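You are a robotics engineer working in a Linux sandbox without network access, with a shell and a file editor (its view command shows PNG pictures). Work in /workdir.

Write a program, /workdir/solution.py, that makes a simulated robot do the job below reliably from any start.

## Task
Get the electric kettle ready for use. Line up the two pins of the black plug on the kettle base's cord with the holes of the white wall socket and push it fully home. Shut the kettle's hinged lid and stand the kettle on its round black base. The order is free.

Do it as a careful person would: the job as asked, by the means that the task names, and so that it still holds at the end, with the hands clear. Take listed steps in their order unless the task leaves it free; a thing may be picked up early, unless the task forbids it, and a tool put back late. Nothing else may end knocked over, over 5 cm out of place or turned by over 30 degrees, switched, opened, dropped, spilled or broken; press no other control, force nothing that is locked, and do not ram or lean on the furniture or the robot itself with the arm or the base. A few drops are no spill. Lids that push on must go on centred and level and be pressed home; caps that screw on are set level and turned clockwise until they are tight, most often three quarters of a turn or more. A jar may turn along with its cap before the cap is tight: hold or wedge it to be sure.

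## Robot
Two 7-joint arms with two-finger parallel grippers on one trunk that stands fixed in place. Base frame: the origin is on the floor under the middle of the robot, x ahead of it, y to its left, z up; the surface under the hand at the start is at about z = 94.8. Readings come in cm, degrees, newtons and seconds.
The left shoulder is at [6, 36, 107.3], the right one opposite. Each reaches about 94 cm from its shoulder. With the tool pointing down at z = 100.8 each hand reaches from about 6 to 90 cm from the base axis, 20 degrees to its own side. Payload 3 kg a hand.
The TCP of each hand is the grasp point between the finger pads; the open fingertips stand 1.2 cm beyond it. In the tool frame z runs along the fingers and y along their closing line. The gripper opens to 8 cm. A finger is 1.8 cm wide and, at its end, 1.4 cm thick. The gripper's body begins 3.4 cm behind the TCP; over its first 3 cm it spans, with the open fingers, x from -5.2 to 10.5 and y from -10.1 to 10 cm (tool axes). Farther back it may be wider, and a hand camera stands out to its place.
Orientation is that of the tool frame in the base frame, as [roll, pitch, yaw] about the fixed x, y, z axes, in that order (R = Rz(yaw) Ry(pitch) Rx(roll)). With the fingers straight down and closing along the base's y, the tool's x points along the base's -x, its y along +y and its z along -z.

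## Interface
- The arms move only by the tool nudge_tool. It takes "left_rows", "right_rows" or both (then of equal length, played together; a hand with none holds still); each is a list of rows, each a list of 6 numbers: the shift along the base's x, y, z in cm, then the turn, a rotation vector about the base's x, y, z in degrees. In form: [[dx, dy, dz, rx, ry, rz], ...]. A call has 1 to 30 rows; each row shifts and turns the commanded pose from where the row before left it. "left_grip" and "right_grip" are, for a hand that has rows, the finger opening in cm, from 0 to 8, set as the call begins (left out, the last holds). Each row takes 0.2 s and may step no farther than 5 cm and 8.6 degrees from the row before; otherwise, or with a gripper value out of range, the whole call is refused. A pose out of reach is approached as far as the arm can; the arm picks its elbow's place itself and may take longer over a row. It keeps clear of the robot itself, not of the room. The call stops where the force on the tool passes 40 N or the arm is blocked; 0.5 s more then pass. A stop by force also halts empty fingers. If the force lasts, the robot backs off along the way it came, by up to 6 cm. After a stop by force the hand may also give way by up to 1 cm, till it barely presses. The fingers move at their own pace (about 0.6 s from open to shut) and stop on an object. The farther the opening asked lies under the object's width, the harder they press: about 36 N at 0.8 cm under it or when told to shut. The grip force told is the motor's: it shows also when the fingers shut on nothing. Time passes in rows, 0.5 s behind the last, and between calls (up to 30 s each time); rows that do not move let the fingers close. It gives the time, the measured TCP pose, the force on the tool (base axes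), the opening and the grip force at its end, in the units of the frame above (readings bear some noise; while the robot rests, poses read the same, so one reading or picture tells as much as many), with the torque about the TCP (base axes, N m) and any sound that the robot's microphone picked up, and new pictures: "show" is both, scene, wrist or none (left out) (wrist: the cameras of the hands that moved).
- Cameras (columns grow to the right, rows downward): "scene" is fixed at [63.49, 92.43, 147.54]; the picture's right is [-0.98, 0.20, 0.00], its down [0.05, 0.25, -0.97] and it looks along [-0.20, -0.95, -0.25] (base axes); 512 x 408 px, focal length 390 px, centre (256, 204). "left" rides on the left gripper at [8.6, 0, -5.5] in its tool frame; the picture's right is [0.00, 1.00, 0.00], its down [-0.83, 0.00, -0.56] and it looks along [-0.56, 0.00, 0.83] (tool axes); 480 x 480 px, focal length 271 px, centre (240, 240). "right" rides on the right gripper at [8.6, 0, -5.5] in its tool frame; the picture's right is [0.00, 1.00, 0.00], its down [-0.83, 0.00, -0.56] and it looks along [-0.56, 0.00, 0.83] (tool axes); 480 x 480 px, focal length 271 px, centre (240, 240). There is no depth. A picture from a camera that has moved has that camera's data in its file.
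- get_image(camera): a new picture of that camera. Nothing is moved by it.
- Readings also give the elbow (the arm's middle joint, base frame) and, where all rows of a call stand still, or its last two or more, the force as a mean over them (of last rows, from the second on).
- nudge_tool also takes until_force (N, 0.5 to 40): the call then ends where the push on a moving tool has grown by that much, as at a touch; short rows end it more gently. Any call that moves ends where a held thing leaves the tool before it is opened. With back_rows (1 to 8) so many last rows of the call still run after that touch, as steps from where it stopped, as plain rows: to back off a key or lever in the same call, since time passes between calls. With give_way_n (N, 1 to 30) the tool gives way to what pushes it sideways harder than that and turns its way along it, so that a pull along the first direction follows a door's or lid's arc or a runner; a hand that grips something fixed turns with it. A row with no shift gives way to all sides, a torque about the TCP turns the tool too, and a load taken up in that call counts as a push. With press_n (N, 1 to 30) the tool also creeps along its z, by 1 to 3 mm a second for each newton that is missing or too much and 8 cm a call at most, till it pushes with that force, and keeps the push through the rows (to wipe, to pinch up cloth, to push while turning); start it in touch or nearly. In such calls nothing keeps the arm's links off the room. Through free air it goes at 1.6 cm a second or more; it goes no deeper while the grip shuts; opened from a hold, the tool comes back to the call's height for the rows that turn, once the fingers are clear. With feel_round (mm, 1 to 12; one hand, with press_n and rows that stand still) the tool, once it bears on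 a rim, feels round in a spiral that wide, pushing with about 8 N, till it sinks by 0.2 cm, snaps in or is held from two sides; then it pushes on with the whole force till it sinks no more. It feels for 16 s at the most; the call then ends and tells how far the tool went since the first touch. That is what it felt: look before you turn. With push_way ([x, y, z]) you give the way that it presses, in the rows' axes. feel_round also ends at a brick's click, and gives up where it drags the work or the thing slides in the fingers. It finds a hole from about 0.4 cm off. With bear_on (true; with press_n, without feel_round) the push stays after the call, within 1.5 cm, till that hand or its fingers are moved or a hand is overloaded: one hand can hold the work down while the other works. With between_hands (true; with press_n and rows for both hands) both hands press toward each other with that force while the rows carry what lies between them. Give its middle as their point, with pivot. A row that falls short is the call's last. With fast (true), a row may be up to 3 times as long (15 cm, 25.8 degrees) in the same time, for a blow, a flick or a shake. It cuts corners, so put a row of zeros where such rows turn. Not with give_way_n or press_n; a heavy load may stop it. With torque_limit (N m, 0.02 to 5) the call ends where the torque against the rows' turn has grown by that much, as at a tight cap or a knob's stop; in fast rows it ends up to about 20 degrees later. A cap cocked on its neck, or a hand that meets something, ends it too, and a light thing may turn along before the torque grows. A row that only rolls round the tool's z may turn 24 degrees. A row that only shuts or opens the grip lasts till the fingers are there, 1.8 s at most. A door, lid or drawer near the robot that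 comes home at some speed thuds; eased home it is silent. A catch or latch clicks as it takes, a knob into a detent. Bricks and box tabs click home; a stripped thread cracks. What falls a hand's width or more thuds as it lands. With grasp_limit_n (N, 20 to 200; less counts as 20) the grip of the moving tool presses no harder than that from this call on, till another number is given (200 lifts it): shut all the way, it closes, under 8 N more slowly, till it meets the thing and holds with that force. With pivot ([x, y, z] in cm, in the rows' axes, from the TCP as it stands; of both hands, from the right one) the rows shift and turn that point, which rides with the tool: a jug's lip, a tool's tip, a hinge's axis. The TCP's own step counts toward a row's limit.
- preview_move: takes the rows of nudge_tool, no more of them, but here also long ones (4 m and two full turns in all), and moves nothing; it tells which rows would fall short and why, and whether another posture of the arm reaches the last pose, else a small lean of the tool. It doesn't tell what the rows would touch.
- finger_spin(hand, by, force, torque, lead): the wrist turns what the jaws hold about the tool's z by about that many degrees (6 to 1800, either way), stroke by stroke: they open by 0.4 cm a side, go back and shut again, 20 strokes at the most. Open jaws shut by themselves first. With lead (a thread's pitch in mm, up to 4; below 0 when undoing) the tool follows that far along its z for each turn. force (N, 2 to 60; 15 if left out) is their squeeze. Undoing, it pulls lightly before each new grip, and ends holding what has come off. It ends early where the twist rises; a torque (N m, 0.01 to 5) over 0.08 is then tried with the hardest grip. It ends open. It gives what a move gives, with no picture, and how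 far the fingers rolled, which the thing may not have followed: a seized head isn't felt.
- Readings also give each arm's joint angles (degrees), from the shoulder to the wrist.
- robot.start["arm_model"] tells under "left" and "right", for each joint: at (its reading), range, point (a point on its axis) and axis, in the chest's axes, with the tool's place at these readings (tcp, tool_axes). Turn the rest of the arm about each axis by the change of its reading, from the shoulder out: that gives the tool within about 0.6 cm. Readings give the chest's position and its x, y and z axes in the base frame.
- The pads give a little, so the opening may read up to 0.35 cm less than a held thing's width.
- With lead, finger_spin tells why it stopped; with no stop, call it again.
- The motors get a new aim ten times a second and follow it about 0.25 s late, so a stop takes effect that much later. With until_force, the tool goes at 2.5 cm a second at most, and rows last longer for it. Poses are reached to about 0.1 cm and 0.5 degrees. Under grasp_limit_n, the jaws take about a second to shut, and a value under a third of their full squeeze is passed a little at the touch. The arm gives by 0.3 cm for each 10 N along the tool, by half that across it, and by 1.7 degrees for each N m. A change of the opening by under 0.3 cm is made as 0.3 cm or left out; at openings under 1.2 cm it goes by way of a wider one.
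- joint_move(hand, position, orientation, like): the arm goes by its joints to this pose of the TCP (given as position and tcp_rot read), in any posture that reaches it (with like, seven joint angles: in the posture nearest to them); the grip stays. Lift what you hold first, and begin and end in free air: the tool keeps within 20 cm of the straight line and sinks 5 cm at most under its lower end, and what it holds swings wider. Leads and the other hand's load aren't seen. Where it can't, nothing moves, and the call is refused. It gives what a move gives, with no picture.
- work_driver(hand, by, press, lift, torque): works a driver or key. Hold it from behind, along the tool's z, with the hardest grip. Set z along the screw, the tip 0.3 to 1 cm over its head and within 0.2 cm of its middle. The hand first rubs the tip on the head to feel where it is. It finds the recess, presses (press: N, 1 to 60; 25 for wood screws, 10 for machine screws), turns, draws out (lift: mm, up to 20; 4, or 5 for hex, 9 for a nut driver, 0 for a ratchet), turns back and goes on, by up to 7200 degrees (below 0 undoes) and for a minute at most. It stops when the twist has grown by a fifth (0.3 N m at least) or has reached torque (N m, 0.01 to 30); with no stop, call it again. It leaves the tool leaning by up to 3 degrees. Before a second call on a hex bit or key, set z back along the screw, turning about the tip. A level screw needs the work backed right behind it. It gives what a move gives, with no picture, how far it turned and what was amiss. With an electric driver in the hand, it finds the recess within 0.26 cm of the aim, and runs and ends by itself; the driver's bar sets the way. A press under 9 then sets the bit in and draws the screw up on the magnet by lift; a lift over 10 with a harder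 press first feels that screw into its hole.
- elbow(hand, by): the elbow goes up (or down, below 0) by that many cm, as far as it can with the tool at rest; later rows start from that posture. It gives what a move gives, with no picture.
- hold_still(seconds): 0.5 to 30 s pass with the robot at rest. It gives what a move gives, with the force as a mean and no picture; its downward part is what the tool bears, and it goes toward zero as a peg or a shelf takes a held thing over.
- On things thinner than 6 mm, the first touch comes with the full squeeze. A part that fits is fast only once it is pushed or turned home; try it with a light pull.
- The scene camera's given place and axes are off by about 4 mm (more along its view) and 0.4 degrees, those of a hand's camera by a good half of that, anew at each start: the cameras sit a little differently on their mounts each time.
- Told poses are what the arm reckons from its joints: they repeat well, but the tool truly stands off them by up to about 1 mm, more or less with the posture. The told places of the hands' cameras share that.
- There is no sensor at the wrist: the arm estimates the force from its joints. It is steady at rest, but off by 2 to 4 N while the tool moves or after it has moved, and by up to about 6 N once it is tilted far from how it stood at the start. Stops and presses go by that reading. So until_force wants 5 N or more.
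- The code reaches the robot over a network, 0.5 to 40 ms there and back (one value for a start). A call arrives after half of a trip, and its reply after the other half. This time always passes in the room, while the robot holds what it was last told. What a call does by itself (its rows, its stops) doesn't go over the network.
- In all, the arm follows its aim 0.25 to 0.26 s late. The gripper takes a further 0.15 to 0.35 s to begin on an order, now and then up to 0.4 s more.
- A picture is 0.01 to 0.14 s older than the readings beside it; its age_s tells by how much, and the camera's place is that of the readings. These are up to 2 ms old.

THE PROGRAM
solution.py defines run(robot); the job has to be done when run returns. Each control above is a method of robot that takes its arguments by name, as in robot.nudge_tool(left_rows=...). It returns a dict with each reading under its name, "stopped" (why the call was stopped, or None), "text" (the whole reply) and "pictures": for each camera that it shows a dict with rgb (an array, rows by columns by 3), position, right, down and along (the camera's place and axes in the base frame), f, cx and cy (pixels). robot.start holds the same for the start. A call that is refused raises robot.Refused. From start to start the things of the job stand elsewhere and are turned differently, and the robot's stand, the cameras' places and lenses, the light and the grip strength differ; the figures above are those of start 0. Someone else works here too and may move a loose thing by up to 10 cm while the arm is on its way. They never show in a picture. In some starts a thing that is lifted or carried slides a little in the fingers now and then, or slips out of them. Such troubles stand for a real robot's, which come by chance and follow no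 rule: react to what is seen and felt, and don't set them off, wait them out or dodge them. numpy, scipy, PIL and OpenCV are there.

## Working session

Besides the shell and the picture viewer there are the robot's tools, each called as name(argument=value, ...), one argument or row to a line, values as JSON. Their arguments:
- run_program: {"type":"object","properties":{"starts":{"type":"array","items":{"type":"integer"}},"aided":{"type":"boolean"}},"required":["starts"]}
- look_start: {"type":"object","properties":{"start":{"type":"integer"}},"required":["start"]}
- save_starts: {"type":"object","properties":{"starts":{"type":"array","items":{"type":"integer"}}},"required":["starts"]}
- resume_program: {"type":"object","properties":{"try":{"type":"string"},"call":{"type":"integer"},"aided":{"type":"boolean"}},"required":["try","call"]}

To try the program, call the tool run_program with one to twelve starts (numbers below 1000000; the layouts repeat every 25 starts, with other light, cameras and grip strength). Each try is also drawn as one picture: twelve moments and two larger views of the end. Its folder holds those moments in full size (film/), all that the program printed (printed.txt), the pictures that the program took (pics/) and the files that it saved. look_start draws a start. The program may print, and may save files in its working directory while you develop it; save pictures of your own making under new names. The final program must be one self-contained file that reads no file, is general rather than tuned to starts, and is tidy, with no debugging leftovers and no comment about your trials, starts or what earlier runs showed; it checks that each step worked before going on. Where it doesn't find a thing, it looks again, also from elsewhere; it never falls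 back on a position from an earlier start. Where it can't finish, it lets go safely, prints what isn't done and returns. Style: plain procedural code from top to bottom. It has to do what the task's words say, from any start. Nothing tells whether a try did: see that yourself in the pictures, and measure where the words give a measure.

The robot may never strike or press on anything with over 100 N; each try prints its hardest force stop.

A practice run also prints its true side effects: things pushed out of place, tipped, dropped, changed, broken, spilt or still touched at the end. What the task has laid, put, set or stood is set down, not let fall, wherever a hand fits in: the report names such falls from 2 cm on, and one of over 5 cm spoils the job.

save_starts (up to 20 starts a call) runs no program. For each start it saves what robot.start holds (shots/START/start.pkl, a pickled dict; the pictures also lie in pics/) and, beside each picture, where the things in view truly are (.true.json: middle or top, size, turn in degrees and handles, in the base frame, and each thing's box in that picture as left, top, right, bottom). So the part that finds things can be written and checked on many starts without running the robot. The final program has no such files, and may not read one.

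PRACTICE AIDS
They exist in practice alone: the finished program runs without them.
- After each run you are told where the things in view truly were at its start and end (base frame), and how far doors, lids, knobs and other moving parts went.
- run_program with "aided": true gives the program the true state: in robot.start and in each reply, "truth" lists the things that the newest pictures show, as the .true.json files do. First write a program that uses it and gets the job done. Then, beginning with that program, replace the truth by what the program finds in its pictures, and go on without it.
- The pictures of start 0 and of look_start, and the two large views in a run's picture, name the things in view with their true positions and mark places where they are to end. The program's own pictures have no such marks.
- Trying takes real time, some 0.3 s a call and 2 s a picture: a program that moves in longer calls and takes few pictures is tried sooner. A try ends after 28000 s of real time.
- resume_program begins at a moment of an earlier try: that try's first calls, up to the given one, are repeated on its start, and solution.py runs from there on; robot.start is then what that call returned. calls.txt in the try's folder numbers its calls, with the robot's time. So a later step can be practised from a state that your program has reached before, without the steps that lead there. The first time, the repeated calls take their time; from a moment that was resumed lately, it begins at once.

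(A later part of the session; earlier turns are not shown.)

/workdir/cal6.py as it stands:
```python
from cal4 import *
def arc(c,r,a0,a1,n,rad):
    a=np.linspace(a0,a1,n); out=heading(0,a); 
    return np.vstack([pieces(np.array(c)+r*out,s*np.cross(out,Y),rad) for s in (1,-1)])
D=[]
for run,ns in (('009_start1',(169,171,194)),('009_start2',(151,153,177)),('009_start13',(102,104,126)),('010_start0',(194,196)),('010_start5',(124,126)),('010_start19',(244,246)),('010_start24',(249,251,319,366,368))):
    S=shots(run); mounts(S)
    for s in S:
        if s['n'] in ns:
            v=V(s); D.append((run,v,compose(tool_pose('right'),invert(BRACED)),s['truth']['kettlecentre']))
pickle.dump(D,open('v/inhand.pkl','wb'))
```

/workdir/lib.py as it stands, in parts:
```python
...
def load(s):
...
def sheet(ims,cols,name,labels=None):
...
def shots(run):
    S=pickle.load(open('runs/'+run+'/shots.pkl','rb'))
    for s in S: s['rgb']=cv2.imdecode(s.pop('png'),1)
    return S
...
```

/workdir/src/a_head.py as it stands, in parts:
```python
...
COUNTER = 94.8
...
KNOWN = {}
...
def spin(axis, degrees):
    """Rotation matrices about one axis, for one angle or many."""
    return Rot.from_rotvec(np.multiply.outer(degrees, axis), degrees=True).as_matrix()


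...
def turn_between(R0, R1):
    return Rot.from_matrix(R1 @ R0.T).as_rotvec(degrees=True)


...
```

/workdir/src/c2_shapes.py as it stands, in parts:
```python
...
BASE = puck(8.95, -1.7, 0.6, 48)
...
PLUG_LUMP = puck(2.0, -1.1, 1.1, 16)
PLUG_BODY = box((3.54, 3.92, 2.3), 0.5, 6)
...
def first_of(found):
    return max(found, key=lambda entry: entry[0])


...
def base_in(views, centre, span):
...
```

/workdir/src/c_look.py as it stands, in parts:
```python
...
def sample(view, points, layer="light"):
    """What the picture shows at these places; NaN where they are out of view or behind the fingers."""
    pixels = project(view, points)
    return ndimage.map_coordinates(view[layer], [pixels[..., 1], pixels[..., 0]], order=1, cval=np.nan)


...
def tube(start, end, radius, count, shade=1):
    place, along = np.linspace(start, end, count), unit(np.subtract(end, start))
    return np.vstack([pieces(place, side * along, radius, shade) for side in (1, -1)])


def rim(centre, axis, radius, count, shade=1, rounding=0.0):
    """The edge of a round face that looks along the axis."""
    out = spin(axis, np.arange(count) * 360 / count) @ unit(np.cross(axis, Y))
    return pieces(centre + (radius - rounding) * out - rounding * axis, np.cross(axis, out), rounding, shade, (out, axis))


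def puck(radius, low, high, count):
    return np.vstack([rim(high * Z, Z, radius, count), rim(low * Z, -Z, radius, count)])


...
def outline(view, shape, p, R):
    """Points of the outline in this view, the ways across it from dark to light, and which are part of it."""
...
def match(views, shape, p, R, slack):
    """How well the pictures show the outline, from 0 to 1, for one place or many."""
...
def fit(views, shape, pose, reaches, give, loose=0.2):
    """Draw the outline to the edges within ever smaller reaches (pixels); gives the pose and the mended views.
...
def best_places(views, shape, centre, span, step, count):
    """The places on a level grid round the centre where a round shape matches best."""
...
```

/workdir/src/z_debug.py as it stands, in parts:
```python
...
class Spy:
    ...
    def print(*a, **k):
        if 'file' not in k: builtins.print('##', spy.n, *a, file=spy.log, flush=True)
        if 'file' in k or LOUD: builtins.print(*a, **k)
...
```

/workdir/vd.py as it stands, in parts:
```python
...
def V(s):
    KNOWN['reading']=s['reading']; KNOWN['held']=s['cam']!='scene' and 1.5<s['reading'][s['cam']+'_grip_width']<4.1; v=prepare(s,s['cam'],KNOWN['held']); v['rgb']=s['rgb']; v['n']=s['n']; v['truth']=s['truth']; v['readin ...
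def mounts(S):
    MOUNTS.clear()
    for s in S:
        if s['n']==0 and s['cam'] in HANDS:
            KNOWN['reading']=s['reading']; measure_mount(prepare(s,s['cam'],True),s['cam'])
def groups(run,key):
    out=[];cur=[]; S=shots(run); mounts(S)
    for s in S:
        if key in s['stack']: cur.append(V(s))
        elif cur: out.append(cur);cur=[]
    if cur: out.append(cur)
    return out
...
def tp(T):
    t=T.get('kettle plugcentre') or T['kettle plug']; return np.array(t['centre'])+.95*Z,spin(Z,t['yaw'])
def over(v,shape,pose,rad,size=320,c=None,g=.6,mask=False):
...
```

View /workdir/v/a.png

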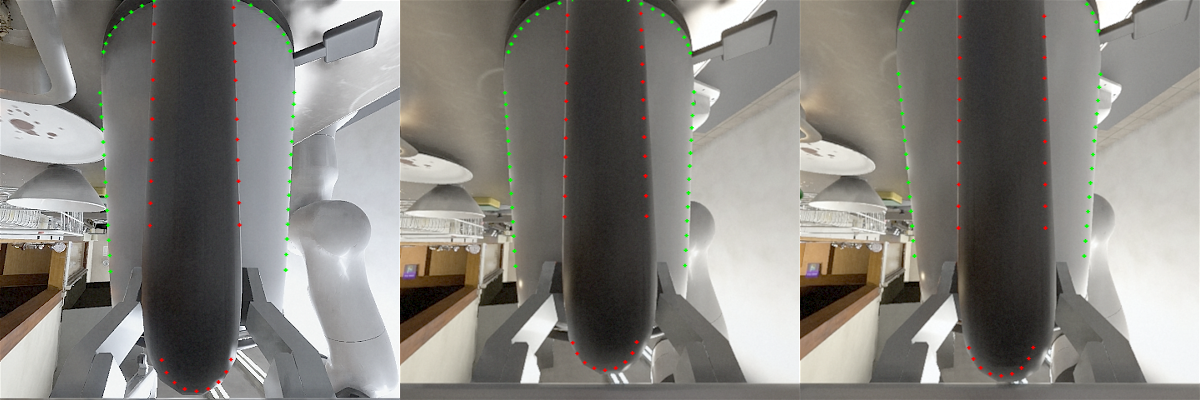

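```bash
cd /workdir && sed -i "s/('010_start0',(194,196))/('010_start0',(194,196,217))/; s/(124,126))/(124,126,142))/; s/(249,251,319,366,368)/(249,251,272,319,324,366,368)/" cal6.py && python cal6.py && cat > cal8.py <<'E'
from cal4 import *
D=pickle.load(open('v/inhand.pkl','rb'))
G=np.array([8.1,0,17.15])
CL=np.vstack([tube([12.29,0,14.5],[12.71,0,7.5],1.06,14),tube(2*Z,17*Z,np.linspace(7.67,6.19,14),14,0),rim(1.5*Z,-Z,7.69,60,-1)])
S=CL.copy(); S[:,:3]-=G
E=[]
for run,v,k0,T in D:
    found=[]; t0=time.time()
    for roll in (0,-10,10,-20,20,-30,30):
      for pitch in (0,-5):
        pose=fit([v],S,(k0[0]+k0[1]@G,k0[1]@spin(X,roll)@spin(Y,pitch)),(30,20,14,10,7,5,3,3),[.1,.1,.1,5,5,5],.001)[0]
        found.append((match([v],S,*pose,.1),pose))
    sc,pose=first_of(found); pose=(pose[0]-pose[1]@G,pose[1])
    c=pose[0]+pose[1]@[3.15,0,9.8]; h=spin(Z,T['yaw']); t=turn_between(h,pose[1])@h
    hang=(np.diff(T['foot_top_z'])[0]-19.6)/21.9*57.3
    print(run,v['n'],np.array([sc,*(c-T['centre'])@h,*t,-hang]),T['tilt'])
print(time.time()-t0)
E
python cal8.py
```

```text
009_start1 169 [ 0.75  0.01 -0.18  0.08 -0.01 -0.57  0.04 -0.  ] 0
009_start1 171 [ 0.71 -0.03 -0.14  0.1  -0.35 -2.74 -0.34 -2.09] 2
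009_start1 194 [ 0.69  0.12 -0.05  0.02  0.63 -3.22  0.22 -2.09] 2
009_start2 151 [ 0.68 -0.05 -0.18  0.11 -0.51  0.16 -0.23 -0.  ] 0
009_start2 153 [ 0.74 -0.02 -0.13  0.17 -0.04 -0.97 -0.2  -1.31] 1
009_start2 177 [ 0.7  -0.01 -0.04  0.08  0.7  -1.53  0.16 -1.31] 1
009_start13 102 [ 0.68 -0.02 -0.13  0.13 -0.43  0.36 -0.18 -0.  ] 0
009_start13 104 [ 0.69 -0.07 -0.12  0.15 -0.48 -1.15 -0.16 -1.57] 2
009_start13 126 [ 0.69  0.09 -0.05  0.07  0.03 -2.22  0.26 -1.83] 2
010_start0 194 [ 0.62  0.19  0.04  0.16 -0.41 -1.05  0.11 -0.  ] 0
010_start0 196 [ 0.6   0.11  0.01  0.22  1.1  -6.22  0.47 -5.49] 5
010_start0 217 [  0.3   -1.26   1.08   1.05 -30.45  -6.8   -5.62 -27.21] 37
010_start5 124 [ 0.77  0.17  0.05  0.26  0.97 -0.5   0.34 -0.78] 1
010_start5 126 [ 0.68  0.17  0.08  0.15  1.26 -5.83  0.06 -4.97] 5
010_start5 142 [  0.18  -1.22  -1.08   0.96  29.15  -5.8    1.58 -26.95] 37
010_start19 244 [ 0.66  0.13  0.25  0.15  0.35 -0.55 -0.44 -0.  ] 0
010_start19 246 [ 0.67  0.1   0.27  0.14  1.7  -4.15 -0.58 -4.19] 4
010_start24 249 [ 0.62 -0.01  0.1   0.23  0.18 -0.62  0.17 -0.  ] 0
010_start24 251 [ 0.63 -0.05  0.13  0.27  0.22 -4.68 -0.58 -4.19] 4
010_start24 272 [  0.26  -1.36   0.97   2.08  30.02  -2.39  -5.14 -23.81] 28
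010_start24 319 [ 0.79  0.16  0.02  0.13  0.29 -1.66 -0.45 -1.83] 2
010_start24 324 [  0.44  -0.21  -0.39   0.62  33.28 -10.14   3.47 -24.59] 35
010_start24 366 [ 0.8   0.09  0.1   0.08  0.29  0.11 -0.1  -0.  ] 0
010_start24 368 [ 0.82  0.11  0.07  0.09  0.7  -1.17 -0.52 -1.57] 1
0.09094786643981934
```

```bash
cd /workdir && cat > tb.py <<'E'
from vd import *
RUNS=('009_start1','009_start2','009_start13','009_start24','010_start0','010_start5','010_start19','010_start24')
if not os.path.exists('v/bases.pkl'):
    G=[(run,k,g) for run in RUNS for k in ('survey','find_base') for g in groups(run,k)[:2 if run=='010_start0' else 1]]
    pickle.dump(G,open('v/bases.pkl','wb'))
G=pickle.load(open('v/bases.pkl','rb'))
ring=lambda z,r,n,sh=0:np.vstack([rim(z*Z,s*Z,r,n,sh) for s in (1,-1)])
for name,B in dict(old=BASE,ring=np.vstack([puck(8.92,-1.7,.57,48),ring(-.05,7.9,36)]),ring2=np.vstack([puck(8.92,-1.7,.57,48),ring(-.05,7.9,36),rim(.55*Z,-Z,8.8,36,0)])).items():
    M.BASE=B; E=[]
    for run,k,g in G:
        t=np.array(g[-1]['truth']['kettle basetop']['top'])
        sc,p=base_in(g,np.array([82,-16,97.]) if k=='survey' else t+[2,1,0],(22,32) if k=='survey' else (13,13))
        if run=='010_start0': print(name,k,round(sc,2),p-t)
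        else: E.append([sc,*(p-t)])
    E=np.array(E); print(name,E.mean(0),E.std(0),E.min(0),E.max(0))
E
python tb.py
```

```text
old survey 0.52 [-0.73 -0.02 -1.16]
old find_base 0.57 [ 0.21  0.6  -1.48]
old find_base 0.52 [-0.56  0.16 -1.4 ]
old [ 0.8   0.07 -0.05 -0.11] [0.04 0.16 0.09 0.09] [ 0.69 -0.28 -0.24 -0.27] [0.88 0.33 0.11 0.01]
ring survey 0.52 [-1.12  0.92  0.38]
ring find_base 0.54 [ 0.07 -0.22 -0.24]
ring find_base 0.53 [ 0.22 -0.13 -0.13]
ring [ 0.71  0.01 -0.07 -0.1 ] [0.02 0.11 0.14 0.08] [ 0.68 -0.19 -0.47 -0.27] [ 0.74  0.26  0.13 -0.02]
ring2 survey 0.46 [-1.44  1.13  0.38]
ring2 find_base 0.54 [ 0.15 -0.23 -0.24]
ring2 find_base 0.54 [ 0.21 -0.14 -0.1 ]
ring2 [ 0.7   0.05 -0.07 -0.12] [0.03 0.1  0.16 0.07] [ 0.66 -0.15 -0.55 -0.26] [ 0.74  0.24  0.13 -0.02]
```

```bash
cd /workdir && cat > tp.py <<'E'
from vd import *
RUNS=('009_start1','009_start2','009_start13','009_start24','010_start0','010_start5','010_start19','010_start24')
if not os.path.exists('v/surv.pkl'):
    G=[(run,g) for run in RUNS for g in groups(run,'survey')]
    pickle.dump(G,open('v/surv.pkl','wb'))
G=pickle.load(open('v/surv.pkl','rb'))
if __name__=='__main__':
  ims=[];lab=[]
  for run,g in G:
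    T=g[-1]['truth']; KNOWN['base']=np.array(T['kettle basetop']['top']); t=tp(T)
    r=best_places(g, PLUG_LUMP, np.append(KNOWN["base"][:2], COUNTER + 2.7), (30, 30), 0.6, 5)
    print(run,g[0]['n'],t[0],norm(r-t[0],axis=1).round(),match(g,PLUG_LUMP,r,np.eye(3),.48),r[0])
    if norm(r[0]-t[0])>3 and len(ims)<12:
        for v in (g+g)[:4]: ims.append(over(v,None,t,12,240)); lab.append('%s %d'%(run[-2:],v['n']))
  sheet(ims,4,'v/a.png',lab)
E
python tp.py
```

```text
009_start1 26 [ 75.2  -21.3   97.85] [ 0.  9. 22. 28. 18.] [0.55 0.5  0.45 0.43 0.4 ] [ 75.4 -21.5  97.5]
009_start2 25 [ 77.5  -27.9   97.85] [32. 41.  8.  1. 25.] [0.49 0.45 0.44 0.42 0.42] [63.5  1.4 97.5]
009_start13 25 [ 63.2  -12.7   97.85] [ 1.  6. 28. 17. 23.] [0.66 0.46 0.43 0.42 0.42] [ 63.7 -12.8  97.5]
009_start24 26 [68.3  -0.6  97.85] [ 0.  3.  9. 34. 11.] [0.63 0.6  0.48 0.45 0.44] [68.1 -0.6 97.5]
009_start24 58 [68.1  -0.8  97.65] [ 1.  5.  9. 10. 30.] [0.73 0.67 0.61 0.54 0.5 ] [68.1 -1.3 97.5]
010_start0 42 [ 77.6  -12.7   97.85] [ 0. 21. 12. 25. 24.] [0.74 0.5  0.42 0.42 0.42] [ 77.6 -12.6  97.5]
010_start5 30 [ 77.4  -16.7   97.85] [ 0. 10. 22. 29. 13.] [0.58 0.44 0.42 0.39 0.38] [ 77.5 -17.   97.5]
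010_start19 39 [ 78.   -28.1   97.75] [38. 26. 15. 41.  1.] [0.46 0.43 0.42 0.42 0.42] [62.9  6.8 97.5]
010_start19 72 [ 74.5  -28.7   97.95] [27.  1. 20. 32. 37.] [0.48 0.46 0.44 0.44 0.41] [56.6 -8.7 97.5]
010_start19 105 [ 73.5  -29.7   97.85] [ 1. 20. 27. 32. 38.] [0.48 0.46 0.46 0.44 0.43] [ 73.  -29.9  97.5]
010_start19 138 [ 72.9  -30.6   97.95] [28.  1. 21. 33. 26.] [0.5  0.47 0.44 0.44 0.41] [56.5 -8.4 97.5]
010_start24 39 [68.3  -0.6  97.85] [ 4. 11. 28.  1.  4.] [0.49 0.47 0.44 0.41 0.4 ] [66.3 -3.6 97.5]
010_start24 68 [68.3  -0.6  97.85] [ 1. 12. 10. 28.  3.] [0.53 0.45 0.44 0.43 0.4 ] [68.7 -0.6 97.5]
010_start24 115 [ 91.9  -19.3  101.25] [ 5.  6. 23. 35. 13.] [0.59 0.5  0.42 0.39 0.38] [ 95.  -20.5  97.5]
010_start24 137 [ 91.9  -19.3  101.25] [ 5.  6. 36. 23. 39.] [0.55 0.49 0.47 0.44 0.41] [ 94.4 -21.1  97.5]
```

View /workdir/v/a.png

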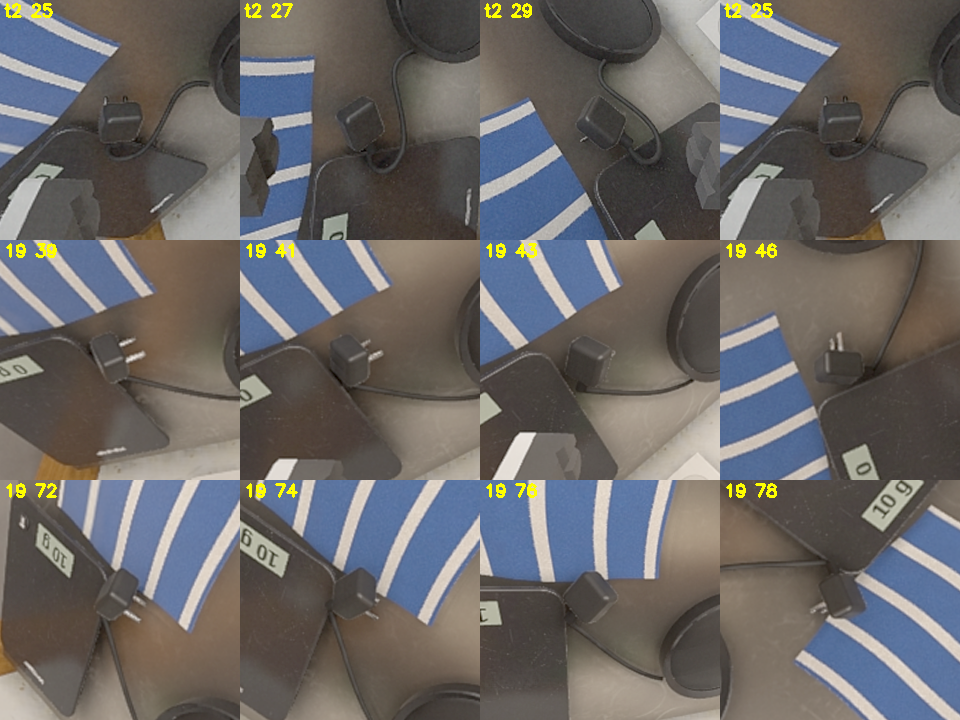

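```bash
cd /workdir && cat > tp2.py <<'E'
from tp import *
def boxfit(views,p):
    found=[]
    for yaw in range(0, 180, 45):
        for lean in (0 * X, X, -X, Y, -Y):
            pose, seen = fit(views, PLUG_BODY, (p, spin(Z, yaw) @ spin(lean, 50)), (6, 4, 3, 2), [1, 1, 1, 30, 30, 30],.1)
            found.append((match(seen, PLUG_BODY, *pose, 0.25), pose))
    return first_of(found)
for run,g in G:
    T=g[-1]['truth']; KNOWN['base']=b=np.array(T['kettle basetop']['top']); t=tp(T); t0=time.time()
    r=best_places(g, PLUG_LUMP, np.append(KNOWN["base"][:2], COUNTER + 2.7), (32, 32), 0.6, 60)
    core=np.vstack([np.eye(3),-np.eye(3)])*.9
    L=np.array([np.mean(sample(v,r[:,None]+core),1)/np.nanpercentile(v['light'],5) for v in g])
    d=np.nanmax(L,0); ok=(np.sum(~np.isnan(L),0)>=2)&(norm(r-b,axis=1)>9)&(norm(r-b,axis=1)<34)
    i=np.argmin(norm(r-t[0],axis=1)); print(run,g[0]['n'],'rank',i,L[:,i],'left',np.sum(ok&(d<2.2)),end=' ')
    c=r[ok&(d<2.2)][:8]; f=sorted([boxfit(g,p) for p in c],key=lambda e:-e[0])
    print(' '.join('%.2f/%.0f'%(s,norm(p[0]-t[0])) for s,p in f[:5]),'%.0fs'%(time.time()-t0))
E
python tp2.py
```

```text
009_start1 26 rank 0 [1.09 1.09 1.35] left 13 0.57/0 0.44/9 0.42/15 0.40/15 0.38/15 3s
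009_start2 25 rank 2 [0.95 1.06 0.98] left 18 0.53/1 0.48/7 0.44/10 0.41/4 0.41/17 3s
009_start13 25 rank 0 [1.07 1.39 1.1 ] left 14 0.65/24 0.62/0 0.44/18 0.43/30 0.41/24 3s
009_start24 26 rank 0 [1.15 1.37 1.15] left 13 0.63/0 0.58/34 0.50/3 0.47/35 0.46/29 3s
009_start24 58 rank 1 [1.61 1.52] left 13 0.77/1 0.72/5 0.58/34 0.52/28 0.47/34 2s
010_start0 42 rank 0 [1.15 1.33 1.68 1.38] left 10 0.73/0 0.49/13 0.47/19 0.44/16 0.42/10 4s
010_start5 30 rank 0 [1.02 1.02 1.38 1.19] left 14 0.53/0 0.48/10 0.45/22 0.44/13 0.38/26 4s
010_start19 39 rank 6 [1.02 0.79 0.59 0.96] left 13 0.53/12 0.46/8 0.44/3 0.44/1 0.40/16 4s
010_start19 72 rank 0 [1.18 1.26 0.87 0.99] left 10 0.55/1 0.50/10 0.40/6 0.39/20 0.33/12 4s
010_start19 105 rank 1 [1.2  1.26 0.86 1.13] left 11 0.53/2 0.52/10 0.39/20 0.38/5 0.37/2 3s
010_start19 138 rank 0 [1.16 1.39 1.14 1.15] left 11 0.50/1 0.45/1 0.44/5 0.39/21 0.35/12 4s
010_start24 39 rank 3 [ nan  nan 1.24 1.77] left 10 0.54/35 0.46/0 0.46/29 0.44/4 0.37/7 3s
010_start24 68 rank 0 [ nan  nan 1.16 1.88] left 8 0.55/1 0.53/34 0.45/29 0.39/7 0.36/35 3s
010_start24 115 rank 0 [1.41 1.19 0.95 2.61] left 11 0.44/24 0.42/11 0.33/21 0.30/20 0.26/27 3s
010_start24 137 rank 0 [1.54 1.33 0.75 2.09] left 10 0.70/2 0.51/28 0.46/24 0.36/11 0.35/23 3s
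```

```bash
cd /workdir && cat > tp3.py <<'E'
from vd import *
RUNS=('009_start1','009_start2','009_start13','009_start24','010_start0','010_start5','010_start19','010_start24')
if not os.path.exists('v/pl.pkl'):
    G=[]
    for run in RUNS:
        S=shots(run); mounts(S); cur=[]
        for s in S:
            if 'find_plug' in s['stack'] and 'survey' not in s['stack']: cur.append(V(s))
            elif cur: G.append((run,cur)); cur=[]
    pickle.dump(G,open('v/pl.pkl','wb'))
G=pickle.load(open('v/pl.pkl','rb'))
def crisp(views,shape,p,R):
    out=[]
    for view in views:
        point, across, shown = outline(view, shape, p, R)
        px=norm(point-view['at'],axis=1,keepdims=True)/view['f']
        a,b,c,d=(np.log(sample(view, point + k * px*across)+8) for k in (-4.5,-1.5,1.5,4.5))
        e=np.abs(c-b)-.5*(np.abs(b-a)+np.abs(d-c))
        out.append(np.nanmean(np.tanh(10*e)[shown]))
    return np.array(out)
if __name__=='__main__':
 for run,g in G:
    T=g[-1]['truth']; t=tp(T)
    r=best_places(g, PLUG_LUMP, np.append(t[0][:2], COUNTER + 2.7), (11,11), 0.6, 12); f=[]
    for p in np.vstack([t[0],r]):
        found=[]
        for yaw in range(0, 180, 45):
            for lean in (0 * X, X, -X, Y, -Y):
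                pose, seen = fit(g, PLUG_BODY, (p, spin(Z, yaw) @ spin(lean, 50)), (9,6, 4, 3, 2), [2,2,2, 30, 30, 30],.1)
                found.append((match(seen, PLUG_BODY, *pose, 0.15), pose,seen))
        f.append(first_of(found))
    s,p,seen=f[0]; print(run,g[0]['n'],len(g),'true %.2f %.2f'%(s,np.nanmean(crisp(seen,PLUG_BODY,*p))),end=' false ')
    f=sorted([(s,np.nanmean(crisp(seen,PLUG_BODY,*p)),norm(p[0]-t[0])) for s,p,seen in f if norm(p[0]-f[0][1][0])>1.5])[::-1]
    print(' | '.join('%.2f %.2f %.0f'%x for x in f[:3]),'max crisp %.2f'%max(x[1] for x in f))
E
time python tp3.py
```

```text
009_start1 32 4 true 0.62 0.71 false 0.43 0.16 4 | 0.31 0.36 15 | 0.24 0.21 5 max crisp 0.36
009_start2 33 4 true 0.63 0.60 false 0.33 0.16 4 | 0.31 -0.09 12 | 0.29 0.24 11 max crisp 0.24
009_start13 32 4 true 0.69 0.85 false 0.36 0.19 8 | 0.34 0.16 11 | 0.32 0.16 4 max crisp 0.26
009_start24 34 3 true 0.55 0.26 false 0.40 0.34 12 | 0.37 0.12 12 | 0.36 0.13 3 max crisp 0.34
009_start24 64 3 true 0.51 0.48 false 0.39 0.19 11 | 0.37 0.19 4 | 0.37 0.19 12 max crisp 0.22
010_start0 51 4 true 0.83 0.89 false 0.38 0.21 6 | 0.34 0.16 10 | 0.30 0.08 13 max crisp 0.28
010_start5 39 4 true 0.56 0.66 false 0.41 0.15 4 | 0.35 0.16 10 | 0.28 0.23 13 max crisp 0.23
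010_start19 48 4 true 0.59 0.49 false 0.38 0.27 12 | 0.30 0.16 6 | 0.28 0.26 11 max crisp 0.35
010_start19 80 4 true 0.70 0.65 false 0.31 0.17 4 | 0.31 -0.01 10 | 0.28 0.13 10 max crisp 0.20
010_start19 113 4 true 0.69 0.57 false 0.34 0.14 10 | 0.33 0.27 12 | 0.31 0.18 6 max crisp 0.27
010_start19 146 4 true 0.66 0.65 false 0.29 0.19 12 | 0.29 0.20 11 | 0.27 0.10 10 max crisp 0.20
010_start24 48 4 true 0.51 0.48 false 0.38 0.07 12 | 0.36 0.15 7 | 0.34 0.04 4 max crisp 0.19
010_start24 78 4 true 0.52 0.47 false 0.40 0.27 13 | 0.32 0.05 11 | 0.31 0.23 4 max crisp 0.28
010_start24 125 4 true 0.40 0.13 false 0.45 0.22 3 | 0.45 0.11 5 | 0.35 0.12 6 max crisp 0.22
010_start24 147 4 true 0.42 0.15 false 0.47 0.18 4 | 0.43 0.13 5 | 0.34 0.12 7 max crisp 0.22
real	1m13.368s
user	1m12.886s
sys	0m0.295s
```

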